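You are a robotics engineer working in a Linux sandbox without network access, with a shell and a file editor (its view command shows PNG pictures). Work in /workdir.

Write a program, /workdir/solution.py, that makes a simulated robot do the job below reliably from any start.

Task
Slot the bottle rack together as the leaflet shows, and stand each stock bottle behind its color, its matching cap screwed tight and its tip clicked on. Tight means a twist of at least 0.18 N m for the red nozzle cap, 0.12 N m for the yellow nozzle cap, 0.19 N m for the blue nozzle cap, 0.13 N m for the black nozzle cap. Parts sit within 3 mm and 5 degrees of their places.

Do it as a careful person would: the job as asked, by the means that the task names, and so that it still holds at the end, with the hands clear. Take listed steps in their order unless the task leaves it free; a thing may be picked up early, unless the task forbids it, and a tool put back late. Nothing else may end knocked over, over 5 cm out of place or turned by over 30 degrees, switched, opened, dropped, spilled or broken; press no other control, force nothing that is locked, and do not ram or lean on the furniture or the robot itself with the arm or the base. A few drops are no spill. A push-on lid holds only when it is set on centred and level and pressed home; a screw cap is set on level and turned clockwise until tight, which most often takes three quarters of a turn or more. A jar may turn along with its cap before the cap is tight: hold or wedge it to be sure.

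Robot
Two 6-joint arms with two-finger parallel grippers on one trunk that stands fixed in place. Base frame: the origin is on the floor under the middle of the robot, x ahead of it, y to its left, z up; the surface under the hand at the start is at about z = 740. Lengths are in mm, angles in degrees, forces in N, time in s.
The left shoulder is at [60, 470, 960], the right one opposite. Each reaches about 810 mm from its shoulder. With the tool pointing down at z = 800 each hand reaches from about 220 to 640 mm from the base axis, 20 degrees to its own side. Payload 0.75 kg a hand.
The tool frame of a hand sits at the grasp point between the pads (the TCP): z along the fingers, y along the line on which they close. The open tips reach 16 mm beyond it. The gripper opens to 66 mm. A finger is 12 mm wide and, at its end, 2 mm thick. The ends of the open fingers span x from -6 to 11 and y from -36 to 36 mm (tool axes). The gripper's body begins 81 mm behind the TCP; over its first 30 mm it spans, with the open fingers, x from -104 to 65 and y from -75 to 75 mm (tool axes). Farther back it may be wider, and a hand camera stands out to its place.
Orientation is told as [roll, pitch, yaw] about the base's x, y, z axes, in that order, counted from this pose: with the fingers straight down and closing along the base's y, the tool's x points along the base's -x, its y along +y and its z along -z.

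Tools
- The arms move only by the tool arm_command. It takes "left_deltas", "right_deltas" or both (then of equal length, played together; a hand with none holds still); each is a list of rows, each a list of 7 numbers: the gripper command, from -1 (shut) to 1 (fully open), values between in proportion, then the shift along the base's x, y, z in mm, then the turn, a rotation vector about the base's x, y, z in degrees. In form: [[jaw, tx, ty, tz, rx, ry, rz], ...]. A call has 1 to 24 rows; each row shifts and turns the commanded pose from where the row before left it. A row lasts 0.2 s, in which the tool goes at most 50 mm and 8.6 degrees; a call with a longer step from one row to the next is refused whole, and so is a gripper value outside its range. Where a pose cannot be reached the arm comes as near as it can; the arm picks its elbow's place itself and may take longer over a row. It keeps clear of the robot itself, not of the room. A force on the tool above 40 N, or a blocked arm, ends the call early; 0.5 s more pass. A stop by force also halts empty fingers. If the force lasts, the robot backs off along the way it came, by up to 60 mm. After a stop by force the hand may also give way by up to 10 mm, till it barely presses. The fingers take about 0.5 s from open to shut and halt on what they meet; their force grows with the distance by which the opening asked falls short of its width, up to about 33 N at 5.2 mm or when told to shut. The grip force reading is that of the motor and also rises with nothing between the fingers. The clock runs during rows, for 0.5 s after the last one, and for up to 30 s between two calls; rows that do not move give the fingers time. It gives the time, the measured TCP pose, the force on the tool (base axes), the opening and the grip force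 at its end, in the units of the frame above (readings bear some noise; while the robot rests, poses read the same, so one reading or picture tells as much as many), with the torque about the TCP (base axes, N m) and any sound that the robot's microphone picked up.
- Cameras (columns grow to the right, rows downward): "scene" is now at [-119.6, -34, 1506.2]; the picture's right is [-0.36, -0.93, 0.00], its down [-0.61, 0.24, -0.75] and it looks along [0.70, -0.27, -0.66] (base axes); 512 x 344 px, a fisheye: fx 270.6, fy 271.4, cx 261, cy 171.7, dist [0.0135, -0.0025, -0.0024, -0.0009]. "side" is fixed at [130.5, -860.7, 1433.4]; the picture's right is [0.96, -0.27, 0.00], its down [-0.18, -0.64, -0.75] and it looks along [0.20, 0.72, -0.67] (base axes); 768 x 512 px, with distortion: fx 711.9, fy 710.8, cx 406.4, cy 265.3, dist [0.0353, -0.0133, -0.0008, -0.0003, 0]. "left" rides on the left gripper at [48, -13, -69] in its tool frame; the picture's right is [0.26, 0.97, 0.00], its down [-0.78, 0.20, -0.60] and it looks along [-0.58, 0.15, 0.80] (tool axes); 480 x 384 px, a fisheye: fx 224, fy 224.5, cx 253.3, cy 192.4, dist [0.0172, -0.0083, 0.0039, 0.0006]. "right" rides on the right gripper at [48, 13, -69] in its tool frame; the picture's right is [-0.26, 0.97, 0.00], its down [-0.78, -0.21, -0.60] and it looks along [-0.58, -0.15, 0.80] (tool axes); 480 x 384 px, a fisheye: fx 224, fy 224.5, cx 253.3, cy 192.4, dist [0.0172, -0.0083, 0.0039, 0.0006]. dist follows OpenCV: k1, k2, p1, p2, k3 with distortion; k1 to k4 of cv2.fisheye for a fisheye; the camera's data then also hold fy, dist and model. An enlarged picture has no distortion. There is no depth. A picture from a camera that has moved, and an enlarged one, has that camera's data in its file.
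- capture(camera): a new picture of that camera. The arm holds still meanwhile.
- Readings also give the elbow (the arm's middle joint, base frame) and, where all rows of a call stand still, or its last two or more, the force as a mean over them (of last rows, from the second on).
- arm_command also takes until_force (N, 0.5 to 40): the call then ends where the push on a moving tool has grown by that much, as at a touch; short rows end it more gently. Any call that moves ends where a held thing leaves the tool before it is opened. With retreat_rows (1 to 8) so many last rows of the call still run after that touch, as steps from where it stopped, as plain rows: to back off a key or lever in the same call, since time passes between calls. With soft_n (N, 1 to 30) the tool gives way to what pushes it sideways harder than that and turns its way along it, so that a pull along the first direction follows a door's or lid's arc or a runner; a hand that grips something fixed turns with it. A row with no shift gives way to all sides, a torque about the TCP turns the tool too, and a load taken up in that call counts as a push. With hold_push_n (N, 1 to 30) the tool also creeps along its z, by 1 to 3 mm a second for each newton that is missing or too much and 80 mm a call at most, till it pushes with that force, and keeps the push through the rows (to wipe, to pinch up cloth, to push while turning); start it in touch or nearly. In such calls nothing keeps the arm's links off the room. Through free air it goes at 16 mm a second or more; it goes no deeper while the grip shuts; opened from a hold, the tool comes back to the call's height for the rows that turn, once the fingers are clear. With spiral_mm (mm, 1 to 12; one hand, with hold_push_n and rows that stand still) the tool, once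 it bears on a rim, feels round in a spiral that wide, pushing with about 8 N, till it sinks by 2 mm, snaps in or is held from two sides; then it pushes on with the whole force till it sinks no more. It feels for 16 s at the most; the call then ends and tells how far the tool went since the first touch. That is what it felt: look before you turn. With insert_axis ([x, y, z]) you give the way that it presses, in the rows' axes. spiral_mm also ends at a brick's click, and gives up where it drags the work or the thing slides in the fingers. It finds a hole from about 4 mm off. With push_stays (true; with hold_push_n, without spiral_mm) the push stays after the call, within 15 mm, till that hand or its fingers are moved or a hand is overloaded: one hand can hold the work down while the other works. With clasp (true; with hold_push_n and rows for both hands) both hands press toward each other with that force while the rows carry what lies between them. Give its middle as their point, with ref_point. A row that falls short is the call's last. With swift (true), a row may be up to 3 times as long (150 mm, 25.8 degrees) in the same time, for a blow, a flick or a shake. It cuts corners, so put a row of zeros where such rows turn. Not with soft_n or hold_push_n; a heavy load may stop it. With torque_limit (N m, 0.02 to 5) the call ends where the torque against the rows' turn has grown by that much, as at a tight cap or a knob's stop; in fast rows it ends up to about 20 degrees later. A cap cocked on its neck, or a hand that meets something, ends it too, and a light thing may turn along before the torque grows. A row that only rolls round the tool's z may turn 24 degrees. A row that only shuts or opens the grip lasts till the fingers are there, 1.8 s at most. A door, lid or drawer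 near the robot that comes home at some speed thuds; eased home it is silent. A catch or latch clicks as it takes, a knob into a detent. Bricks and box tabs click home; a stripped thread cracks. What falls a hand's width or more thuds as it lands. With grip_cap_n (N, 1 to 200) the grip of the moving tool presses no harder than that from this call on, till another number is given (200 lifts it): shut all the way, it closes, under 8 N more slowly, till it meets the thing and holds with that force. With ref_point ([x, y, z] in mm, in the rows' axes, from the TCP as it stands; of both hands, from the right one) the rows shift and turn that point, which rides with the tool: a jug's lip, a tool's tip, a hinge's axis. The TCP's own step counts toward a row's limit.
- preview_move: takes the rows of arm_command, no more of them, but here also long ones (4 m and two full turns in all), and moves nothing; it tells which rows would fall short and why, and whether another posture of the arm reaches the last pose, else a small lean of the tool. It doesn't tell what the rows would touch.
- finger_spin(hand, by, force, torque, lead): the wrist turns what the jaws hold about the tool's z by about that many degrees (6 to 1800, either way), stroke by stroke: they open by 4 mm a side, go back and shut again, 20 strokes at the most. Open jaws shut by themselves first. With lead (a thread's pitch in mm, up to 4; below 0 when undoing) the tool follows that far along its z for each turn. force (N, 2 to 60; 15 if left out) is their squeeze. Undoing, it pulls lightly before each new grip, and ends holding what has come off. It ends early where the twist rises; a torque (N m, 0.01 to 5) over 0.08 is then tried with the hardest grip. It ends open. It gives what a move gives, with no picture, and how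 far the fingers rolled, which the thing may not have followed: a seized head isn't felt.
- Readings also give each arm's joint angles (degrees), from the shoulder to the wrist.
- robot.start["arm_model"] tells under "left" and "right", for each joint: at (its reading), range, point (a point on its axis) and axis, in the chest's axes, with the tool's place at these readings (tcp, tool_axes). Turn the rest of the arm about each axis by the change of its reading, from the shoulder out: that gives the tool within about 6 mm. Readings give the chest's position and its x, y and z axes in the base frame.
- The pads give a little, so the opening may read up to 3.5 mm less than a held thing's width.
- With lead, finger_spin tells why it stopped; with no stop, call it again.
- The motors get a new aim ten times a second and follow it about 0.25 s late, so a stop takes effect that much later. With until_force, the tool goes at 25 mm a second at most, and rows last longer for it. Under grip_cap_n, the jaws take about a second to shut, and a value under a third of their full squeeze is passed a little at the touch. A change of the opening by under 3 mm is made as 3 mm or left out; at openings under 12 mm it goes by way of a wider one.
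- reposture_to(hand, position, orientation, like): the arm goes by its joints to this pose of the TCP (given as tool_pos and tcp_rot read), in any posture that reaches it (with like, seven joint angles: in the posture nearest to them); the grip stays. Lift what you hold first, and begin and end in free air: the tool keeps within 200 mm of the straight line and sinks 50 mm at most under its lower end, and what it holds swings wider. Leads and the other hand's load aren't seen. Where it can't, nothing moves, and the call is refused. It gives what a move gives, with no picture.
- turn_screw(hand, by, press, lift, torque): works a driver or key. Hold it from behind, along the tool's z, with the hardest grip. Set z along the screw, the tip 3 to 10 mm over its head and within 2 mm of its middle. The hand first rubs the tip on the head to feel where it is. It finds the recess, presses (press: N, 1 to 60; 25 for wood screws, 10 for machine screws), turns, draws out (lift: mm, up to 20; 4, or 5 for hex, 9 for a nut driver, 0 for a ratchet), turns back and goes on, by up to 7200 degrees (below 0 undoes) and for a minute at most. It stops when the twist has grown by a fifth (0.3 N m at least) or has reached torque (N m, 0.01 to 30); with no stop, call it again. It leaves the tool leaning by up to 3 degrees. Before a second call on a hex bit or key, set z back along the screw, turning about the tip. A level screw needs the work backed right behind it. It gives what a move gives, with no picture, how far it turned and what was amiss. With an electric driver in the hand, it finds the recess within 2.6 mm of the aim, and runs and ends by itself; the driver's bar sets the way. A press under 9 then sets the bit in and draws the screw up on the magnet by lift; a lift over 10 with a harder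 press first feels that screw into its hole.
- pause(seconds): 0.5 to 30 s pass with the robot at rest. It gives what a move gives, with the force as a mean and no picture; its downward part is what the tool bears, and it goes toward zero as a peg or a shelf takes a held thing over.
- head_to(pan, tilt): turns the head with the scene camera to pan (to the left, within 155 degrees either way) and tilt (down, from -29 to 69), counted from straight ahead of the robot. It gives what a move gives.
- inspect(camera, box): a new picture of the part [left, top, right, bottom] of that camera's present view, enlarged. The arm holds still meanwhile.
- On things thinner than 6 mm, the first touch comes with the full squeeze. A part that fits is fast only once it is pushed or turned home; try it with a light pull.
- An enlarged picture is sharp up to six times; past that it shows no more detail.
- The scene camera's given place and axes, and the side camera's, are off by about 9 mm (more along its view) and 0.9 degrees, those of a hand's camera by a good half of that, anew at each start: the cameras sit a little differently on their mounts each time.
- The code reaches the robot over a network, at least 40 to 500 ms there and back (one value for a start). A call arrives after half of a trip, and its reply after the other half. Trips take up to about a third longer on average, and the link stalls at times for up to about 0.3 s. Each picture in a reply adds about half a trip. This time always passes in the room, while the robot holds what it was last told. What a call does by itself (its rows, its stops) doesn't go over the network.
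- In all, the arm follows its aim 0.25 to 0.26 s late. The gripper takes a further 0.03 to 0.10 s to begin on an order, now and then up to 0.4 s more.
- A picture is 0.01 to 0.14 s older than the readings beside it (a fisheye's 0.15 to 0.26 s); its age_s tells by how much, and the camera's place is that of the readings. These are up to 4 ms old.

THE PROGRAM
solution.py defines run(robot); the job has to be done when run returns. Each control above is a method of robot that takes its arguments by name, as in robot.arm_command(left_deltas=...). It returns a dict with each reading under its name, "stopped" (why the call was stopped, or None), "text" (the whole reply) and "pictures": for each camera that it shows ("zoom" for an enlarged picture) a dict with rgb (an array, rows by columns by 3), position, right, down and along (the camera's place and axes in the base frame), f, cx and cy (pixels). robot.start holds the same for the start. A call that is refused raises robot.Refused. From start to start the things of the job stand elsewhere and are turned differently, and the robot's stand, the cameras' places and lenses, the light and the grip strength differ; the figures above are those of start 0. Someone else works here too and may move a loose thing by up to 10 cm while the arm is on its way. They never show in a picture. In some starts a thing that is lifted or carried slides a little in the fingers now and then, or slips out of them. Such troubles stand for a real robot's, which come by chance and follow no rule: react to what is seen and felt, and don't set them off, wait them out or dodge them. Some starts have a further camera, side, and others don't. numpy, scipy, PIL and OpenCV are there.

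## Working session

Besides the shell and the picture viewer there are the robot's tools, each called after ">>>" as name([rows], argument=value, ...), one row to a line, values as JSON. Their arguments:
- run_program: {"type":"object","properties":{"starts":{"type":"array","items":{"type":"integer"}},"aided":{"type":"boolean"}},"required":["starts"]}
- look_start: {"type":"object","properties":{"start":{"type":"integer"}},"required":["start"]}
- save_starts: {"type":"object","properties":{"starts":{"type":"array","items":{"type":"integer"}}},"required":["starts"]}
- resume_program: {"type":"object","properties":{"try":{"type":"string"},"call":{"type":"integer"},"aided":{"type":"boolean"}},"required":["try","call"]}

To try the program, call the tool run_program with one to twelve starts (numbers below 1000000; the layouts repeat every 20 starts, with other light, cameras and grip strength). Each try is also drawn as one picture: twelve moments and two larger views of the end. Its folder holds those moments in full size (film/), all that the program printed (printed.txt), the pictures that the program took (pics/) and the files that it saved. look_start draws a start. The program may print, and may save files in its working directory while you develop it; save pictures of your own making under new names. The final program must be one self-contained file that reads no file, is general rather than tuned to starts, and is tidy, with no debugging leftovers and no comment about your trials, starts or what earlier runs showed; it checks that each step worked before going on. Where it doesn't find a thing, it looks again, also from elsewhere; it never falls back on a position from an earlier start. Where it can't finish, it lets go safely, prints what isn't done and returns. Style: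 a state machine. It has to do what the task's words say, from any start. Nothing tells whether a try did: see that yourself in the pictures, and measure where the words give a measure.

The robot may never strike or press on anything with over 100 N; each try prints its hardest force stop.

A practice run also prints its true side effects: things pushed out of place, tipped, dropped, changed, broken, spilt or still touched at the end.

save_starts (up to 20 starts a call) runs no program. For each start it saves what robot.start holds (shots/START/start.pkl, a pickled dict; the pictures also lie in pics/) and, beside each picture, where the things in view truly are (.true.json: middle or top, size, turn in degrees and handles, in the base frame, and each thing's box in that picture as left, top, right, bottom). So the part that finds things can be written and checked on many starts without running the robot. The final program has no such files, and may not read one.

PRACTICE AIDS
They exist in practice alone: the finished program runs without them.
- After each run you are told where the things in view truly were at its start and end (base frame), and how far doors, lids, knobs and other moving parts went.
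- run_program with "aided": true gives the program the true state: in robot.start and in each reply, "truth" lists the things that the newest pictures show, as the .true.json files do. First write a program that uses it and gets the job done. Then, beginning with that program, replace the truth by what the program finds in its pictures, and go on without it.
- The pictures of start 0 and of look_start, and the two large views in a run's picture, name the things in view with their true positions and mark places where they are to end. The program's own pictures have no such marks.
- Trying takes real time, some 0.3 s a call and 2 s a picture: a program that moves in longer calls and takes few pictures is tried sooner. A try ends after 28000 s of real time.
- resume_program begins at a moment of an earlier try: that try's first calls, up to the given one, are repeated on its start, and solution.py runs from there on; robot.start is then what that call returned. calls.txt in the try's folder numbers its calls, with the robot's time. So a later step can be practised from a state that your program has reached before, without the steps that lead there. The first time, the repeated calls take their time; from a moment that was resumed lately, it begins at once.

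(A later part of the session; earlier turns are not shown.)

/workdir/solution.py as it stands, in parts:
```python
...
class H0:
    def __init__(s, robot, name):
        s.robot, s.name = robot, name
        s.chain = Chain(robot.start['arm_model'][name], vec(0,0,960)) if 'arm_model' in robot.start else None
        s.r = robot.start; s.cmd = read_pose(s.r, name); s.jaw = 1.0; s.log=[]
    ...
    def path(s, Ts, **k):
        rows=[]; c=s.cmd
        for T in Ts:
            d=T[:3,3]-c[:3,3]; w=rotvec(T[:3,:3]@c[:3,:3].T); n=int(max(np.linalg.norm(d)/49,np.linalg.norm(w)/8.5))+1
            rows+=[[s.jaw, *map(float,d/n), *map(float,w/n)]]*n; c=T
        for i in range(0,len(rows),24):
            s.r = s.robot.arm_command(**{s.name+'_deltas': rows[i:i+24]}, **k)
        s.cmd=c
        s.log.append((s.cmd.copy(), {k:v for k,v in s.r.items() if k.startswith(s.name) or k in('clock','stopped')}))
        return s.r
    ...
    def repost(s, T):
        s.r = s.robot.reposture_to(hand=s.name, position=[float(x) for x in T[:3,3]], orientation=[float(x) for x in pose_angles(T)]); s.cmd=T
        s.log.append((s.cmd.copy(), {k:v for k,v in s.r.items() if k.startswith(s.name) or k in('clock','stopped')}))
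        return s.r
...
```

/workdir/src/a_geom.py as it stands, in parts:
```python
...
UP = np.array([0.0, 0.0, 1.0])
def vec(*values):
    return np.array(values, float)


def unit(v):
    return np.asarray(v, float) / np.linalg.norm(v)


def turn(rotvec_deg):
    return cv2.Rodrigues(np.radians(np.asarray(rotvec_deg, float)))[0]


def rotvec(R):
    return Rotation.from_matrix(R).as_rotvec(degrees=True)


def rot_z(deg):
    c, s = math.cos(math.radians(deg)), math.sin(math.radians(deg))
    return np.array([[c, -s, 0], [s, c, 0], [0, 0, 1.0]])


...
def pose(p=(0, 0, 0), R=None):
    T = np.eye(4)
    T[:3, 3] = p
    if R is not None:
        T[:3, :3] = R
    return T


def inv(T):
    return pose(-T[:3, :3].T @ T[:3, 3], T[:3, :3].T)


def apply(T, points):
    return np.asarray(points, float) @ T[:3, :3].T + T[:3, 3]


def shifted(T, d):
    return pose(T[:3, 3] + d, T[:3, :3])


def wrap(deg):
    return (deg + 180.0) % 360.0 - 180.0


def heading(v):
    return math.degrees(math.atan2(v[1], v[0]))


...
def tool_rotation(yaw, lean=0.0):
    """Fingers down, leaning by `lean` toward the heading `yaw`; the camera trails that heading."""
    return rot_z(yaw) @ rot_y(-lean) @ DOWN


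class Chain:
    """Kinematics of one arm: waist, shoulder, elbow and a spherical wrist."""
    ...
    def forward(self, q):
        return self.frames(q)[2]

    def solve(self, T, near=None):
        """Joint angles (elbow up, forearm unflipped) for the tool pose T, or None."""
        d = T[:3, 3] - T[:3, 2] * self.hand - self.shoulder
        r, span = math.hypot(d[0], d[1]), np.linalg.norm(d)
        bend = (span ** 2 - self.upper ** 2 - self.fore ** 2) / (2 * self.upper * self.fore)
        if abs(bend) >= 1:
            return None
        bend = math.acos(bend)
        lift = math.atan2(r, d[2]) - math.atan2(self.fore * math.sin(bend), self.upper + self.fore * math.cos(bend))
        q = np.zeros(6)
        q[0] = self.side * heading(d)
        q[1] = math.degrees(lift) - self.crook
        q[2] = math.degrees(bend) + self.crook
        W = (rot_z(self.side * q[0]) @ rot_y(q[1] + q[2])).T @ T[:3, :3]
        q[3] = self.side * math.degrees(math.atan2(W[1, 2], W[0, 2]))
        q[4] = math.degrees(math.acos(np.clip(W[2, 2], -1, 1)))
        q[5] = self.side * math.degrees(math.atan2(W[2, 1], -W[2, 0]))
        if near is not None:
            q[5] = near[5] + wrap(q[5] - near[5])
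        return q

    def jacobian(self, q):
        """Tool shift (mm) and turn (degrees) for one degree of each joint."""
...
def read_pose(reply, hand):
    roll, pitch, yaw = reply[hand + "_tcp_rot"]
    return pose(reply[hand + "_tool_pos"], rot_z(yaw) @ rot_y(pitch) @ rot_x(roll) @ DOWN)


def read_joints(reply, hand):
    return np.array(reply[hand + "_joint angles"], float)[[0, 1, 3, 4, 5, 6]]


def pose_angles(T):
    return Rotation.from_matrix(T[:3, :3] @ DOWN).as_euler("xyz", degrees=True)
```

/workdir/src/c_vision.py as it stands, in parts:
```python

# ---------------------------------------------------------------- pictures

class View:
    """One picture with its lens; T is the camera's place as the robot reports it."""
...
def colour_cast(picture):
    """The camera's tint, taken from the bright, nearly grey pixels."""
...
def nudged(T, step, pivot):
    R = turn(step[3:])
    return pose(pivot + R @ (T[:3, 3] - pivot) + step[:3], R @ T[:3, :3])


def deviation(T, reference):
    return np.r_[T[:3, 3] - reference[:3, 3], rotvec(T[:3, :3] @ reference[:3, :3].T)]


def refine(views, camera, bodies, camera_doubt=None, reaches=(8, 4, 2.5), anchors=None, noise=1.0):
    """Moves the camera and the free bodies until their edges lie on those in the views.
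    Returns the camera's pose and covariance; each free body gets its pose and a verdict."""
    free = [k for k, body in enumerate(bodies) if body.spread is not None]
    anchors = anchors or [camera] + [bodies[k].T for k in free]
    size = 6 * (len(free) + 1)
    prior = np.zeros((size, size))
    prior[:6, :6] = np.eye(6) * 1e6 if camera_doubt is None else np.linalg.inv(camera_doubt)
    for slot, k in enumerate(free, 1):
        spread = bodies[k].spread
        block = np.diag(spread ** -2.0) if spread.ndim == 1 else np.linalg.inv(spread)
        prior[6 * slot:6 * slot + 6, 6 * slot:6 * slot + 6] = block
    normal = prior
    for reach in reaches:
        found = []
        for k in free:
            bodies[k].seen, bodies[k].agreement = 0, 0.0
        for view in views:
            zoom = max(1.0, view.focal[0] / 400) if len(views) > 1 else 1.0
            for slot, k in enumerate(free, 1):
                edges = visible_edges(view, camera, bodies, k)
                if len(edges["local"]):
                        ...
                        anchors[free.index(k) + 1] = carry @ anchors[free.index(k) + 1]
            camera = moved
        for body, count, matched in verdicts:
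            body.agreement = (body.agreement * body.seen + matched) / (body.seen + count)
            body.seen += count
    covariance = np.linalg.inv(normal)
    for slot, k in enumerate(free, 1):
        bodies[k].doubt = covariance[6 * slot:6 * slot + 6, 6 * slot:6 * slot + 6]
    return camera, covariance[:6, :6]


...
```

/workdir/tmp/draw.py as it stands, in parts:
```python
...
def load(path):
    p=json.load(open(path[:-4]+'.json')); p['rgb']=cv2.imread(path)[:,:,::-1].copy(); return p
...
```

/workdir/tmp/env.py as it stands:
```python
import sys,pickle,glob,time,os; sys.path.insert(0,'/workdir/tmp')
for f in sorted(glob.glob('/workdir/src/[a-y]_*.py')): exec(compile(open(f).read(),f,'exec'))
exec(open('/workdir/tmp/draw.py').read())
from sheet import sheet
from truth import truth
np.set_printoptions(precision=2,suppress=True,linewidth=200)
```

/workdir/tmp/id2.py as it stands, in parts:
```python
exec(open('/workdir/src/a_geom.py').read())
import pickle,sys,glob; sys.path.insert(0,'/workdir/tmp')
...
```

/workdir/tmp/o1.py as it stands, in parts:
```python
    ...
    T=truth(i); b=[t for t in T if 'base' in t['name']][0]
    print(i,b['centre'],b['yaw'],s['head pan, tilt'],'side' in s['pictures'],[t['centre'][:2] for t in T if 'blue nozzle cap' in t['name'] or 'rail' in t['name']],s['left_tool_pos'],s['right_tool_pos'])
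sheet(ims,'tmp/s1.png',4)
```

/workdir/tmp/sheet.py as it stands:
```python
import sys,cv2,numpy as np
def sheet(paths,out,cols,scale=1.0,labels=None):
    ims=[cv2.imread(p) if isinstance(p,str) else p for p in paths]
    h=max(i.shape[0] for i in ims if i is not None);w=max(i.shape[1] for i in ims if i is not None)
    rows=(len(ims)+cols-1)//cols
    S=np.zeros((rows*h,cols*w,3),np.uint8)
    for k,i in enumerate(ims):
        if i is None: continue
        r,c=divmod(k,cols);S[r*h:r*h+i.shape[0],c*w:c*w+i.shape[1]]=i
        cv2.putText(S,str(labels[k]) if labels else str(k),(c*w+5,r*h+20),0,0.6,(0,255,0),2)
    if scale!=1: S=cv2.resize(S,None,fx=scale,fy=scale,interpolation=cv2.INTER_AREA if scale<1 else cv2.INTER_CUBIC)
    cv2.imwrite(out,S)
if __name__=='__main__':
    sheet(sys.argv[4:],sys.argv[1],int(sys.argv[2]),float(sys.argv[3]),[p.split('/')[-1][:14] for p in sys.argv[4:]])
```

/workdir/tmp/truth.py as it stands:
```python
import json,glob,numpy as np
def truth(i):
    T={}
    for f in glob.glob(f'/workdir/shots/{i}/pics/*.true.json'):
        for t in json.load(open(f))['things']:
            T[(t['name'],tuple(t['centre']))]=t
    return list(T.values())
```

```bash
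cd /workdir && python - <<'E'
s=open('src/a_geom.py').read()
s=s.replace('''        """Joint angles (elbow up, forearm unflipped) for the tool pose T, or None."""''','''        """Joint angles (elbow up, forearm rolled by under 90 degrees) for the tool pose T, or None."""''')
s=s.replace('''        if near is not None:
            q[5] = near[5]''','''        if abs(q[3]) > 90:
            q[3:] = wrap(q[3] + 180), -q[4], wrap(q[5] + 180)
        if near is not None:
            q[5] = near[5]''')
open('src/a_geom.py','w').write(s)

s=open('src/c_vision.py').read()
a=s.index('def refine('); b=s.index('    normal = prior\n')
s=s[:a]+'''def refine(views, camera, bodies, doubt=None, reaches=(8, 4, 2.5), anchors=None, noise=1.0):
    """Moves the camera and the free bodies until their edges lie on those in the views. `doubt` is the
    covariance of the camera, or of the camera and all free bodies. Returns the camera's pose and the
    new covariance of all of them; each free body gets its pose and a verdict."""
    free = [k for k, body in enumerate(bodies) if body.spread is not None]
    anchors = list(anchors or [camera] + [bodies[k].T for k in free])
    size = 6 * (len(free) + 1)
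    prior = np.diag(np.concatenate([np.full(6, 1e-3)] + [bodies[k].spread for k in free]) ** 2)
    if doubt is not None:
        prior[:len(doubt), :len(doubt)] = doubt
    prior = np.linalg.inv(prior)
'''+s[b:]
s=s.replace("    return camera, covariance[:6, :6]\n","    return camera, covariance\n")
open('src/c_vision.py','w').write(s)
E
cat > src/d_arm.py <<'E'


# ---------------------------------------------------------------- arms

FULL_OPENING = 66.0
ROW_MM, ROW_DEG, ROWS = 49.0, 8.5, 24
FRICTION = vec(0.24, 0.71, 0.44, 0.12, 0.13, 0.33)
SAG = vec(0.0, -1.1, -0.65, 0.0, 0.0, 0.0)
# What the readings may be off by: six joint offsets, shift and tilt of the shoulder, the camera's seat.
ARM_DOUBT = vec(0.8, 0.7, 0.6, 2.5, 1.5, 2.5, 3, 3, 4, 0.5, 0.5, 4, 4, 4.5, 0.4, 0.4, 0.4)


class Trouble(Exception):
    """A step did not work out; the state machine decides what to do next."""


class Link:
    """The robot's controls, with the newest readings and the sounds heard."""

    def __init__(self, robot):
        self.robot, self.reading = robot, robot.start

    def call(self, control, **arguments):
        try:
            reply = getattr(self.robot, control)(**arguments)
        except self.robot.Refused as refusal:
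            raise Trouble(f"{control} was refused: {refusal}")
        if "left_tool_pos" in reply:
            self.reading = reply
        return reply


class Arm:
    """One arm. Poses are true ones: the readings corrected by `error`, which the cameras calibrate."""

    def __init__(self, link, name):
        start = link.robot.start
        self.link, self.name = link, name
        self.chain = Chain(start["arm_model"][name], vec(*start["chest position"]))
        self.mount = inv(read_pose(start, name)) @ View(start["pictures"][name]).T
        self.cast = colour_cast(start["pictures"][name])
        self.error = np.zeros(len(ARM_DOUBT))
        self.jaw, self.held, self.grip = 1.0, None, None
        self.sag, self.way = SAG.copy(), np.zeros(6)
        self.aim = self.q + self.sag

    @property
    def q(self):
        joints = read_joints(self.link.reading, self.name)
        exact = self.chain.solve(read_pose(self.link.reading, self.name), joints)
        return exact if exact is not None and np.abs(exact - joints).max() < 2 else joints

    def read(self, what):
        return self.link.reading[f"{self.name}_{what}"]

    def footing(self, error):
        return nudged(np.eye(4), np.r_[error[6:11], 0], self.chain.shoulder)

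    def tool(self, q=None, error=None):
        error = self.error if error is None else error
        return self.footing(error) @ self.chain.forward((self.q if q is None else q) + error[:6])

    def eye(self, error=None):
        """The camera in the tool's frame."""
        return nudged(self.mount, (self.error if error is None else error)[11:], self.mount[:3, 3])

    def solve(self, T, near=None):
        q = self.chain.solve(inv(self.footing(self.error)) @ T, near)
        return None if q is None else q - self.error[:6]

    def comfortable(self, q):
        """Clear of the joints' limits, of a stretched elbow and of a straight wrist."""
        return (q is not None and self.chain.crook + 16 < q[2] < 160 and q[1] < 66 and abs(q[3]) < 80
                and 12 < abs(q[4]) and -98 < q[4] < 120 and abs(q[5]) < 170)

    def rows(self, aims):
        rows, now = [], self.chain.forward(self.aim)
        for aim in aims:
            then = self.chain.forward(aim)
            step = deviation(then, now)
            n = int(max(np.linalg.norm(step[:3]) / ROW_MM, np.linalg.norm(step[3:]) / ROW_DEG)) + 1
            rows += [[float(self.jaw), *map(float, step / n)]] * n
            now = then
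        return rows

    def send(self, aims, **options):
        """Plays the joint aims. Returns why the arm stopped early, or None."""
        rows = self.rows(aims)
        calls = math.ceil(len(rows) / ROWS)
        for k in range(calls):
            part = rows[k * len(rows) // calls:(k + 1) * len(rows) // calls]
            stopped = self.link.call("arm_command", **{self.name + "_deltas": part}, **options)["stopped"]
            if stopped:
                self.lose_track()
                return stopped
        self.aim = aims[-1]
        return None

    def lose_track(self):
        """After a call that moved the arm by itself, its aim is taken from where it stands."""
        self.aim, self.way = self.q + self.sag, np.zeros(6)

    def follow(self, path, learn=True, **options):
        """Goes through the joint angles of the path, leading each joint by its sag and friction."""
        aims, aim, last, way = [], self.aim, self.q, self.way
        for q in path:
            moves = np.abs(q - last) > 0.03
            way = np.where(moves, np.sign(q - last), way)
            aim = np.where(moves, q + self.sag + way * FRICTION, aim)
            last = np.where(moves, q, last)
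            aims.append(aim)
        before = self.q
        stopped = self.send(aims, **options)
        if not stopped:
            self.way = way
            if learn:
                driven = np.abs(last - before) > 0.03
                self.sag = self.sag + np.where(driven, 0.6, 0.0) * np.clip(last - self.q, -1, 1)
        return stopped

    def line(self, start, end, near, pace=40.0):
        """Joint angles along a straight line, in steps of at most `pace`; None where the arm can't."""
        swing = rotvec(end[:3, :3] @ start[:3, :3].T)
        ahead = [unit(T[:3, 1] * (1, 1, 0) + 1e-9) for T in (start, end)]
        short = wrap(heading(ahead[1]) - heading(ahead[0])) if np.linalg.norm(swing) > 30 else 0.0
        for about_z in (short, short - math.copysign(360, short)):
            tilt = rotvec(rot_z(-about_z) @ end[:3, :3] @ start[:3, :3].T)
            shift = end[:3, 3] - start[:3, 3]
            n = int(max(np.linalg.norm(shift) / pace, (abs(about_z) + np.linalg.norm(tilt)) / 8.0)) + 1
            path, q = [], near
            for share in np.arange(1, n + 1) / n:
                T = pose(start[:3, 3] + shift * share, rot_z(about_z * share) @ turn(tilt * share) @ start[:3, :3])
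                before, q = q, self.solve(T, q)
                if q is None or np.abs(q - before).max() > 40 or abs(q[5]) > 173:
                    break
                path.append(q)
            else:
                return path
        return None

    def route(self, poses, pace=40.0):
        path, start, near = [], self.tool(), self.q
        for end in poses:
            leg = self.line(start, end, near, pace)
            if leg is None:
                return None
            path, start, near = path + leg, end, leg[-1]
        return path

    def move(self, *poses, pace=40.0, **options):
        """Straight lines through the poses."""
        path = self.route(poses, pace)
        if path is None:
            raise Trouble(f"the {self.name} arm can't get to {poses[-1][:3, 3].round()}")
        return self.follow(path + path[-1:], **options)

    def settle(self, T, within=0.5, point=(0, 0, 0), tries=6):
        """Corrects until `point` of the tool is that near its place, seen from above. Returns the miss."""
        for attempt in range(tries + 1):
            now = self.tool()
            miss = apply(T, point) - apply(now, point)
            twist = rotvec(T[:3, :3] @ now[:3, :3].T)
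            if attempt == tries or (np.hypot(*miss[:2]) < within and abs(miss[2]) < 1 + 2 * within
                                    and np.abs(twist).max() < 0.3 + within):
                return miss
            J = self.chain.jacobian(self.q)
            J[:3] += np.radians(np.cross(J[3:].T, now[:3, :3] @ vec(*point))).T
            weight = vec(1, 1, 0.3, 0.6, 0.6, 1.0)
            stiff = vec(1.5, 2.0, 1.5, 0.3, 0.3, 0.3) * (np.linalg.norm(miss) < 2.5)
            A = np.vstack([J * weight[:, None], np.diag(stiff)])
            step = np.linalg.lstsq(A, np.r_[np.r_[miss, twist] * weight, np.zeros(6)], rcond=None)[0]
            self.follow([self.q + step])

    def set_opening(self, opening, **options):
        self.jaw = float(np.clip(2 * opening / FULL_OPENING - 1, -1, 1))
        return self.send([self.aim], **options)

    def repost(self, T):
        """Goes to T by the joints, which also tells exactly where the arm aims."""
        aim = self.solve(T) + SAG
        target = self.chain.forward(aim)
        self.link.call("reposture_to", hand=self.name, position=target[:3, 3].tolist(),
                       orientation=pose_angles(target).tolist(), like=np.insert(aim, 2, 0.0).tolist())
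        self.aim, self.sag, self.way = aim, SAG.copy(), np.zeros(6)

    def picture(self):
        return View(self.link.call("capture", camera=self.name)["pictures"][self.name], self.cast)
E
cat > exp/e5.py <<'E'
import pickle
def run(robot):
    link=Link(robot); L=Arm(link,'left'); R=Arm(link,'right'); out={}
    pics=[]
    L.repost(pose((270,620,1060),tool_rotation(0))); R.repost(pose((270,-620,1060),tool_rotation(0)))
    link.call('head_to',pan=5,tilt=56)
    pics.append(link.call('capture',camera='scene')['pictures']['scene'])
    for box in ([60,90,240,270],[170,90,350,270],[280,90,460,270]): pics.append(link.call('inspect',camera='scene',box=box)['pictures']['zoom'])
    rng=np.random.default_rng(0); log=[]
    L.repost(pose((350,150,900),tool_rotation(0)))
    for k in range(8):
        T=pose((350+rng.uniform(-40,40),150+rng.uniform(-60,60),930),tool_rotation(rng.uniform(-60,20)))
        L.move(shifted(T,UP*20),T,pace=20); e=[deviation(L.tool(),T)]
        for i in range(5): L.settle(T,0.01,tries=1); e.append(deviation(L.tool(),T))
        d=[]
        if k<4:
            for i in range(1,9): U=shifted(T,-UP*3*i); L.move(U,pace=3); d.append(deviation(L.tool(),U))
        else:
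            for i in range(1,4): U=shifted(T,-UP*12*i); L.move(U,pace=2,**({'until_force':30} if k>5 else {})); d.append(deviation(L.tool(),U))
        log.append((T,np.array(e),np.array(d),L.sag.copy()))
    pickle.dump((pics,log,robot.start),open('e5.pkl','wb'))
E
cat src/[a-d]_*.py exp/e5.py > solution.py
```

```text
(no output)
```

>>> run_program(starts=[4,14,9,8])

```text
start 4: the program ran to its end; ended at 142 s after 100 calls; force stops 0; side effects: none; picture: runs/011_start4/film.png
truly, at the start (base frame, mm): bottle rack base middle [518.0, 90.0, 771.0], turned 152.0 degrees; labeled front rail middle [578.0, 542.0, 773.0], turned 3.0 degrees; slotted divider middle [507.0, 467.0, 774.0], turned -87.0 degrees; slotted divider middle [511.0, 412.0, 774.0], turned -87.0 degrees; slotted divider middle [514.0, 357.0, 774.0], turned -87.0 degrees; slotted divider middle [658.0, 451.0, 774.0], turned -87.0 degrees; slotted divider middle [662.0, 396.0, 774.0], turned -87.0 degrees; red stock bottle middle [668.0, -185.0, 801.0], turned -90.0 degrees; yellow stock bottle middle [583.0, -185.0, 801.0], turned -90.0 degrees; blue stock bottle middle [668.0, -285.0, 801.0], turned -90.0 degrees; black stock bottle middle [584.0, -269.0, 801.0], turned -130.0 degrees; red nozzle cap middle [488.0, -205.0, 765.0], turned -90.0 degrees; red nozzle tip middle [408.0, -325.0, 757.0], turned -90.0 degrees; yellow nozzle cap middle [495.0, -313.0, 765.0], turned 100.0 degrees; yellow nozzle tip middle [408.0, -265.0, 757.0], turned -90.0 degrees; blue nozzle cap middle [488.0, -145.0, 765.0], turned -90.0 degrees
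truly, at the end (base frame, mm): bottle rack base middle [518.0, 90.0, 771.0], turned 152.0 degrees; labeled front rail middle [578.0, 542.0, 773.0], turned 3.0 degrees; slotted divider middle [507.0, 467.0, 774.0], turned -87.0 degrees; slotted divider middle [511.0, 412.0, 774.0], turned -87.0 degrees; slotted divider middle [514.0, 357.0, 774.0], turned -87.0 degrees; slotted divider middle [658.0, 451.0, 774.0], turned -87.0 degrees; slotted divider middle [662.0, 396.0, 774.0], turned -87.0 degrees; red stock bottle middle [668.0, -185.0, 801.0], turned -90.0 degrees; yellow stock bottle middle [583.0, -185.0, 801.0], turned -90.0 degrees; blue stock bottle middle [668.0, -285.0, 801.0], turned -90.0 degrees; black stock bottle middle [584.0, -269.0, 801.0], turned -130.0 degrees; red nozzle cap middle [488.0, -205.0, 765.0], turned -90.0 degrees; red nozzle tip middle [408.0, -325.0, 757.0], turned -90.0 degrees; yellow nozzle cap middle [495.0, -313.0, 765.0], turned 100.0 degrees; yellow nozzle tip middle [408.0, -265.0, 757.0], turned -90.0 degrees; blue nozzle cap middle [488.0, -145.0, 765.0], turned -90.0 degrees

start 14: the program ran to its end; ended at 135 s after 100 calls; force stops 0; side effects: none; picture: runs/011_start14/film.png
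truly, at the start (base frame, mm): bottle rack base middle [371.0, 277.0, 771.0], turned 3.0 degrees; labeled front rail middle [412.0, 617.0, 773.0], turned -7.0 degrees; slotted divider middle [329.0, 557.0, 774.0], turned -97.0 degrees; slotted divider middle [322.0, 503.0, 774.0], turned -97.0 degrees; slotted divider middle [315.0, 448.0, 774.0], turned -97.0 degrees; slotted divider middle [474.0, 513.0, 774.0], turned -97.0 degrees; slotted divider middle [467.0, 459.0, 774.0], turned -97.0 degrees; red stock bottle middle [507.0, -96.0, 801.0], turned -85.0 degrees; yellow stock bottle middle [422.0, -103.0, 801.0], turned -85.0 degrees; blue stock bottle middle [508.0, -190.0, 801.0], turned 143.0 degrees; black stock bottle middle [431.0, -203.0, 801.0], turned -85.0 degrees; red nozzle cap middle [329.0, -132.0, 765.0], turned -85.0 degrees; red nozzle tip middle [260.0, -258.0, 757.0], turned -85.0 degrees; yellow nozzle cap middle [340.0, -251.0, 765.0], turned -85.0 degrees; yellow nozzle tip middle [255.0, -198.0, 757.0], turned -85.0 degrees; blue nozzle cap middle [324.0, -72.0, 765.0], turned -85.0 degrees
truly, at the end (base frame, mm): bottle rack base middle [371.0, 277.0, 771.0], turned 3.0 degrees; labeled front rail middle [412.0, 617.0, 773.0], turned -7.0 degrees; slotted divider middle [329.0, 557.0, 774.0], turned -97.0 degrees; slotted divider middle [322.0, 503.0, 774.0], turned -97.0 degrees; slotted divider middle [315.0, 448.0, 774.0], turned -97.0 degrees; slotted divider middle [474.0, 513.0, 774.0], turned -97.0 degrees; slotted divider middle [467.0, 459.0, 774.0], turned -97.0 degrees; red stock bottle middle [507.0, -96.0, 801.0], turned -85.0 degrees; yellow stock bottle middle [422.0, -103.0, 801.0], turned -85.0 degrees; blue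 stock bottle middle [508.0, -190.0, 801.0], turned 143.0 degrees; black stock bottle middle [431.0, -203.0, 801.0], turned -85.0 degrees; red nozzle cap middle [329.0, -132.0, 765.0], turned -85.0 degrees; red nozzle tip middle [260.0, -258.0, 757.0], turned -85.0 degrees; yellow nozzle cap middle [340.0, -251.0, 765.0], turned -85.0 degrees; yellow nozzle tip middle [255.0, -198.0, 757.0], turned -85.0 degrees; blue nozzle cap middle [324.0, -72.0, 765.0], turned -85.0 degrees

start 9: the program ran to its end; ended at 140 s after 100 calls; force stops 0; side effects: none; picture: runs/011_start9/film.png
truly, at the start (base frame, mm): bottle rack base middle [381.0, 169.0, 771.0], turned 145.0 degrees; labeled front rail middle [388.0, 586.0, 773.0], turned 6.0 degrees; slotted divider middle [321.0, 508.0, 774.0], turned -84.0 degrees; slotted divider middle [326.0, 453.0, 774.0], turned -84.0 degrees; slotted divider middle [332.0, 399.0, 774.0], turned -84.0 degrees; slotted divider middle [472.0, 499.0, 774.0], turned -84.0 degrees; slotted divider middle [478.0, 444.0, 774.0], turned -84.0 degrees; red stock bottle middle [508.0, -93.0, 801.0], turned -93.0 degrees; yellow stock bottle middle [423.0, -89.0, 801.0], turned -93.0 degrees; blue stock bottle middle [488.0, -205.0, 801.0], turned -57.0 degrees; black stock bottle middle [418.0, -189.0, 801.0], turned -93.0 degrees; red nozzle cap middle [327.0, -104.0, 765.0], turned -93.0 degrees; red nozzle tip middle [242.0, -220.0, 757.0], turned -93.0 degrees; yellow nozzle cap middle [322.0, -224.0, 765.0], turned -93.0 degrees; yellow nozzle tip middle [244.0, -160.0, 757.0], turned -93.0 degrees; blue nozzle cap middle [330.0, -44.0, 765.0], turned -93.0 degrees
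truly, at the end (base frame, mm): bottle rack base middle [381.0, 169.0, 771.0], turned 145.0 degrees; labeled front rail middle [388.0, 586.0, 773.0], turned 6.0 degrees; slotted divider middle [321.0, 508.0, 774.0], turned -84.0 degrees; slotted divider middle [326.0, 453.0, 774.0], turned -84.0 degrees; slotted divider middle [332.0, 399.0, 774.0], turned -84.0 degrees; slotted divider middle [472.0, 499.0, 774.0], turned -84.0 degrees; slotted divider middle [478.0, 444.0, 774.0], turned -84.0 degrees; red stock bottle middle [508.0, -93.0, 801.0], turned -93.0 degrees; yellow stock bottle middle [423.0, -89.0, 801.0], turned -93.0 degrees; blue stock bottle middle [488.0, -205.0, 801.0], turned -57.0 degrees; black stock bottle middle [418.0, -189.0, 801.0], turned -93.0 degrees; red nozzle cap middle [327.0, -104.0, 765.0], turned -93.0 degrees; red nozzle tip middle [242.0, -220.0, 757.0], turned -93.0 degrees; yellow nozzle cap middle [322.0, -224.0, 765.0], turned -93.0 degrees; yellow nozzle tip middle [244.0, -160.0, 757.0], turned -93.0 degrees; blue nozzle cap middle [330.0, -44.0, 765.0], turned -93.0 degrees

start 8: the program ran to its end; ended at 140 s after 100 calls; force stops 0; side effects: none; picture: runs/011_start8/film.png
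truly, at the start (base frame, mm): bottle rack base middle [518.0, 30.0, 771.0], turned -115.0 degrees; labeled front rail middle [468.0, 425.0, 773.0], turned 5.0 degrees; slotted divider middle [400.0, 348.0, 774.0], turned -85.0 degrees; slotted divider middle [405.0, 294.0, 774.0], turned -85.0 degrees; slotted divider middle [410.0, 239.0, 774.0], turned -85.0 degrees; slotted divider middle [551.0, 338.0, 774.0], turned -85.0 degrees; slotted divider middle [557.0, 283.0, 774.0], turned -85.0 degrees; red stock bottle middle [609.0, -252.0, 801.0], turned -84.0 degrees; yellow stock bottle middle [525.0, -260.0, 801.0], turned -84.0 degrees; blue stock bottle middle [619.0, -351.0, 801.0], turned -84.0 degrees; black stock bottle middle [524.0, -342.0, 801.0], turned -160.0 degrees; red nozzle cap middle [432.0, -289.0, 765.0], turned -84.0 degrees; red nozzle tip middle [364.0, -416.0, 757.0], turned -84.0 degrees; yellow nozzle cap middle [444.0, -409.0, 765.0], turned -84.0 degrees; yellow nozzle tip middle [358.0, -357.0, 757.0], turned -84.0 degrees; blue nozzle cap middle [440.0, -211.0, 765.0], turned 101.0 degrees
truly, at the end (base frame, mm): bottle rack base middle [518.0, 30.0, 771.0], turned -115.0 degrees; labeled front rail middle [468.0, 425.0, 773.0], turned 5.0 degrees; slotted divider middle [400.0, 348.0, 774.0], turned -85.0 degrees; slotted divider middle [405.0, 294.0, 774.0], turned -85.0 degrees; slotted divider middle [410.0, 239.0, 774.0], turned -85.0 degrees; slotted divider middle [551.0, 338.0, 774.0], turned -85.0 degrees; slotted divider middle [557.0, 283.0, 774.0], turned -85.0 degrees; red stock bottle middle [609.0, -252.0, 801.0], turned -84.0 degrees; yellow stock bottle middle [525.0, -260.0, 801.0], turned -84.0 degrees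; blue stock bottle middle [619.0, -351.0, 801.0], turned -84.0 degrees; black stock bottle middle [524.0, -342.0, 801.0], turned -160.0 degrees; red nozzle cap middle [432.0, -289.0, 765.0], turned -84.0 degrees; red nozzle tip middle [364.0, -416.0, 757.0], turned -84.0 degrees; yellow nozzle cap middle [444.0, -409.0, 765.0], turned -84.0 degrees; yellow nozzle tip middle [358.0, -357.0, 757.0], turned -84.0 degrees; blue nozzle cap middle [440.0, -211.0, 765.0], turned 101.0 degrees
```

```bash
cd /workdir && cat > tmp/j3.py <<'E'
exec(open('/workdir/tmp/env.py').read())
E=[];D1=[];D2=[];ims=[]
for st in (4,14,9,8):
    pics,log,S=pickle.load(open(f'runs/011_start{st}/e5.pkl','rb'))
    for k,(T,e,d,sag) in enumerate(log):
        r=unit((T[:3,3]-(60,470,0))*(1,1,0)); B=np.c_[r,np.cross(UP,r),UP]; f=lambda x:np.c_[x[:,:3]@B,x[:,3:]@B]
        E.append(f(e)); (D1 if k<4 else D2).append(f(d))
    if st in (4,14): ims+=[cv2.resize(pics[0]['rgb'][:,:,::-1],(768,512))]+[pics[2]['rgb'][:,:,::-1]]
rms=lambda X:np.sqrt((np.array(X)**2).mean(0))
print(rms(E)); print(rms(D1)); print(rms(D2[0::4]+D2[1::4])); print(rms(D2[2::4]+D2[3::4])); print(E[3],D1[3],sep='\n'); print([p['rgb'].shape for p in pics])
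sheet(ims,'tmp/s1.png',2,.9)
E
python tmp/j3.py
```

```text
[[0.51 0.99 0.88 0.17 0.24 0.22]
 [0.78 0.53 1.08 0.2  0.28 0.18]
 [0.94 0.53 1.06 0.16 0.26 0.23]
 [0.66 0.59 0.78 0.15 0.27 0.18]
 [0.64 0.54 1.02 0.14 0.22 0.16]
 [0.68 0.43 0.82 0.15 0.27 0.19]]
[[0.7  0.77 1.38 0.18 0.21 0.24]
 [0.46 0.67 1.2  0.16 0.14 0.22]
 [0.42 0.46 0.79 0.13 0.25 0.23]
 [0.35 0.52 0.59 0.16 0.16 0.21]
 [0.59 0.62 0.59 0.13 0.2  0.19]
 [0.5  0.54 0.77 0.12 0.16 0.16]
 [0.32 0.63 0.61 0.16 0.13 0.2 ]
 [0.46 0.69 0.55 0.19 0.14 0.16]]
[[0.95 0.59 0.59 0.11 0.17 0.16]
 [0.67 0.58 0.92 0.15 0.25 0.3 ]
 [0.86 0.38 0.94 0.05 0.23 0.21]]
[[0.75 0.45 0.59 0.12 0.2  0.26]
 [0.39 0.34 0.57 0.09 0.13 0.18]
 [0.61 0.43 0.58 0.16 0.12 0.23]]
[[-0.6   0.53 -0.1   0.06  0.19 -0.22]
 [-0.67  0.61 -0.4   0.06  0.19 -0.12]
 [ 0.48 -0.25 -0.1  -0.13 -0.06  0.38]
 [-0.02  0.78 -0.1   0.16  0.16 -0.02]
 [ 0.01  0.14  0.4  -0.09  0.35 -0.02]
 [ 0.81 -0.49  0.3  -0.28  0.1   0.08]]
[[-0.81  0.62 -0.8   0.06  0.19  0.18]
 [-0.03 -0.43  0.4  -0.16 -0.16 -0.52]
 [-0.39  0.59  0.6   0.03  0.09 -0.02]
 [ 0.81  0.43  0.6   0.09 -0.03  0.48]
 [-0.23 -0.2  -1.3  -0.12  0.25 -0.12]
 [-0.47  0.38 -0.9   0.09 -0.03  0.08]
 [ 0.   -0.93 -0.5  -0.19  0.06 -0.22]
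 [ 0.93  0.14  0.9   0.09 -0.35 -0.12]]
[(344, 512, 3), (512, 512, 3), (512, 512, 3), (512, 512, 3)]
```

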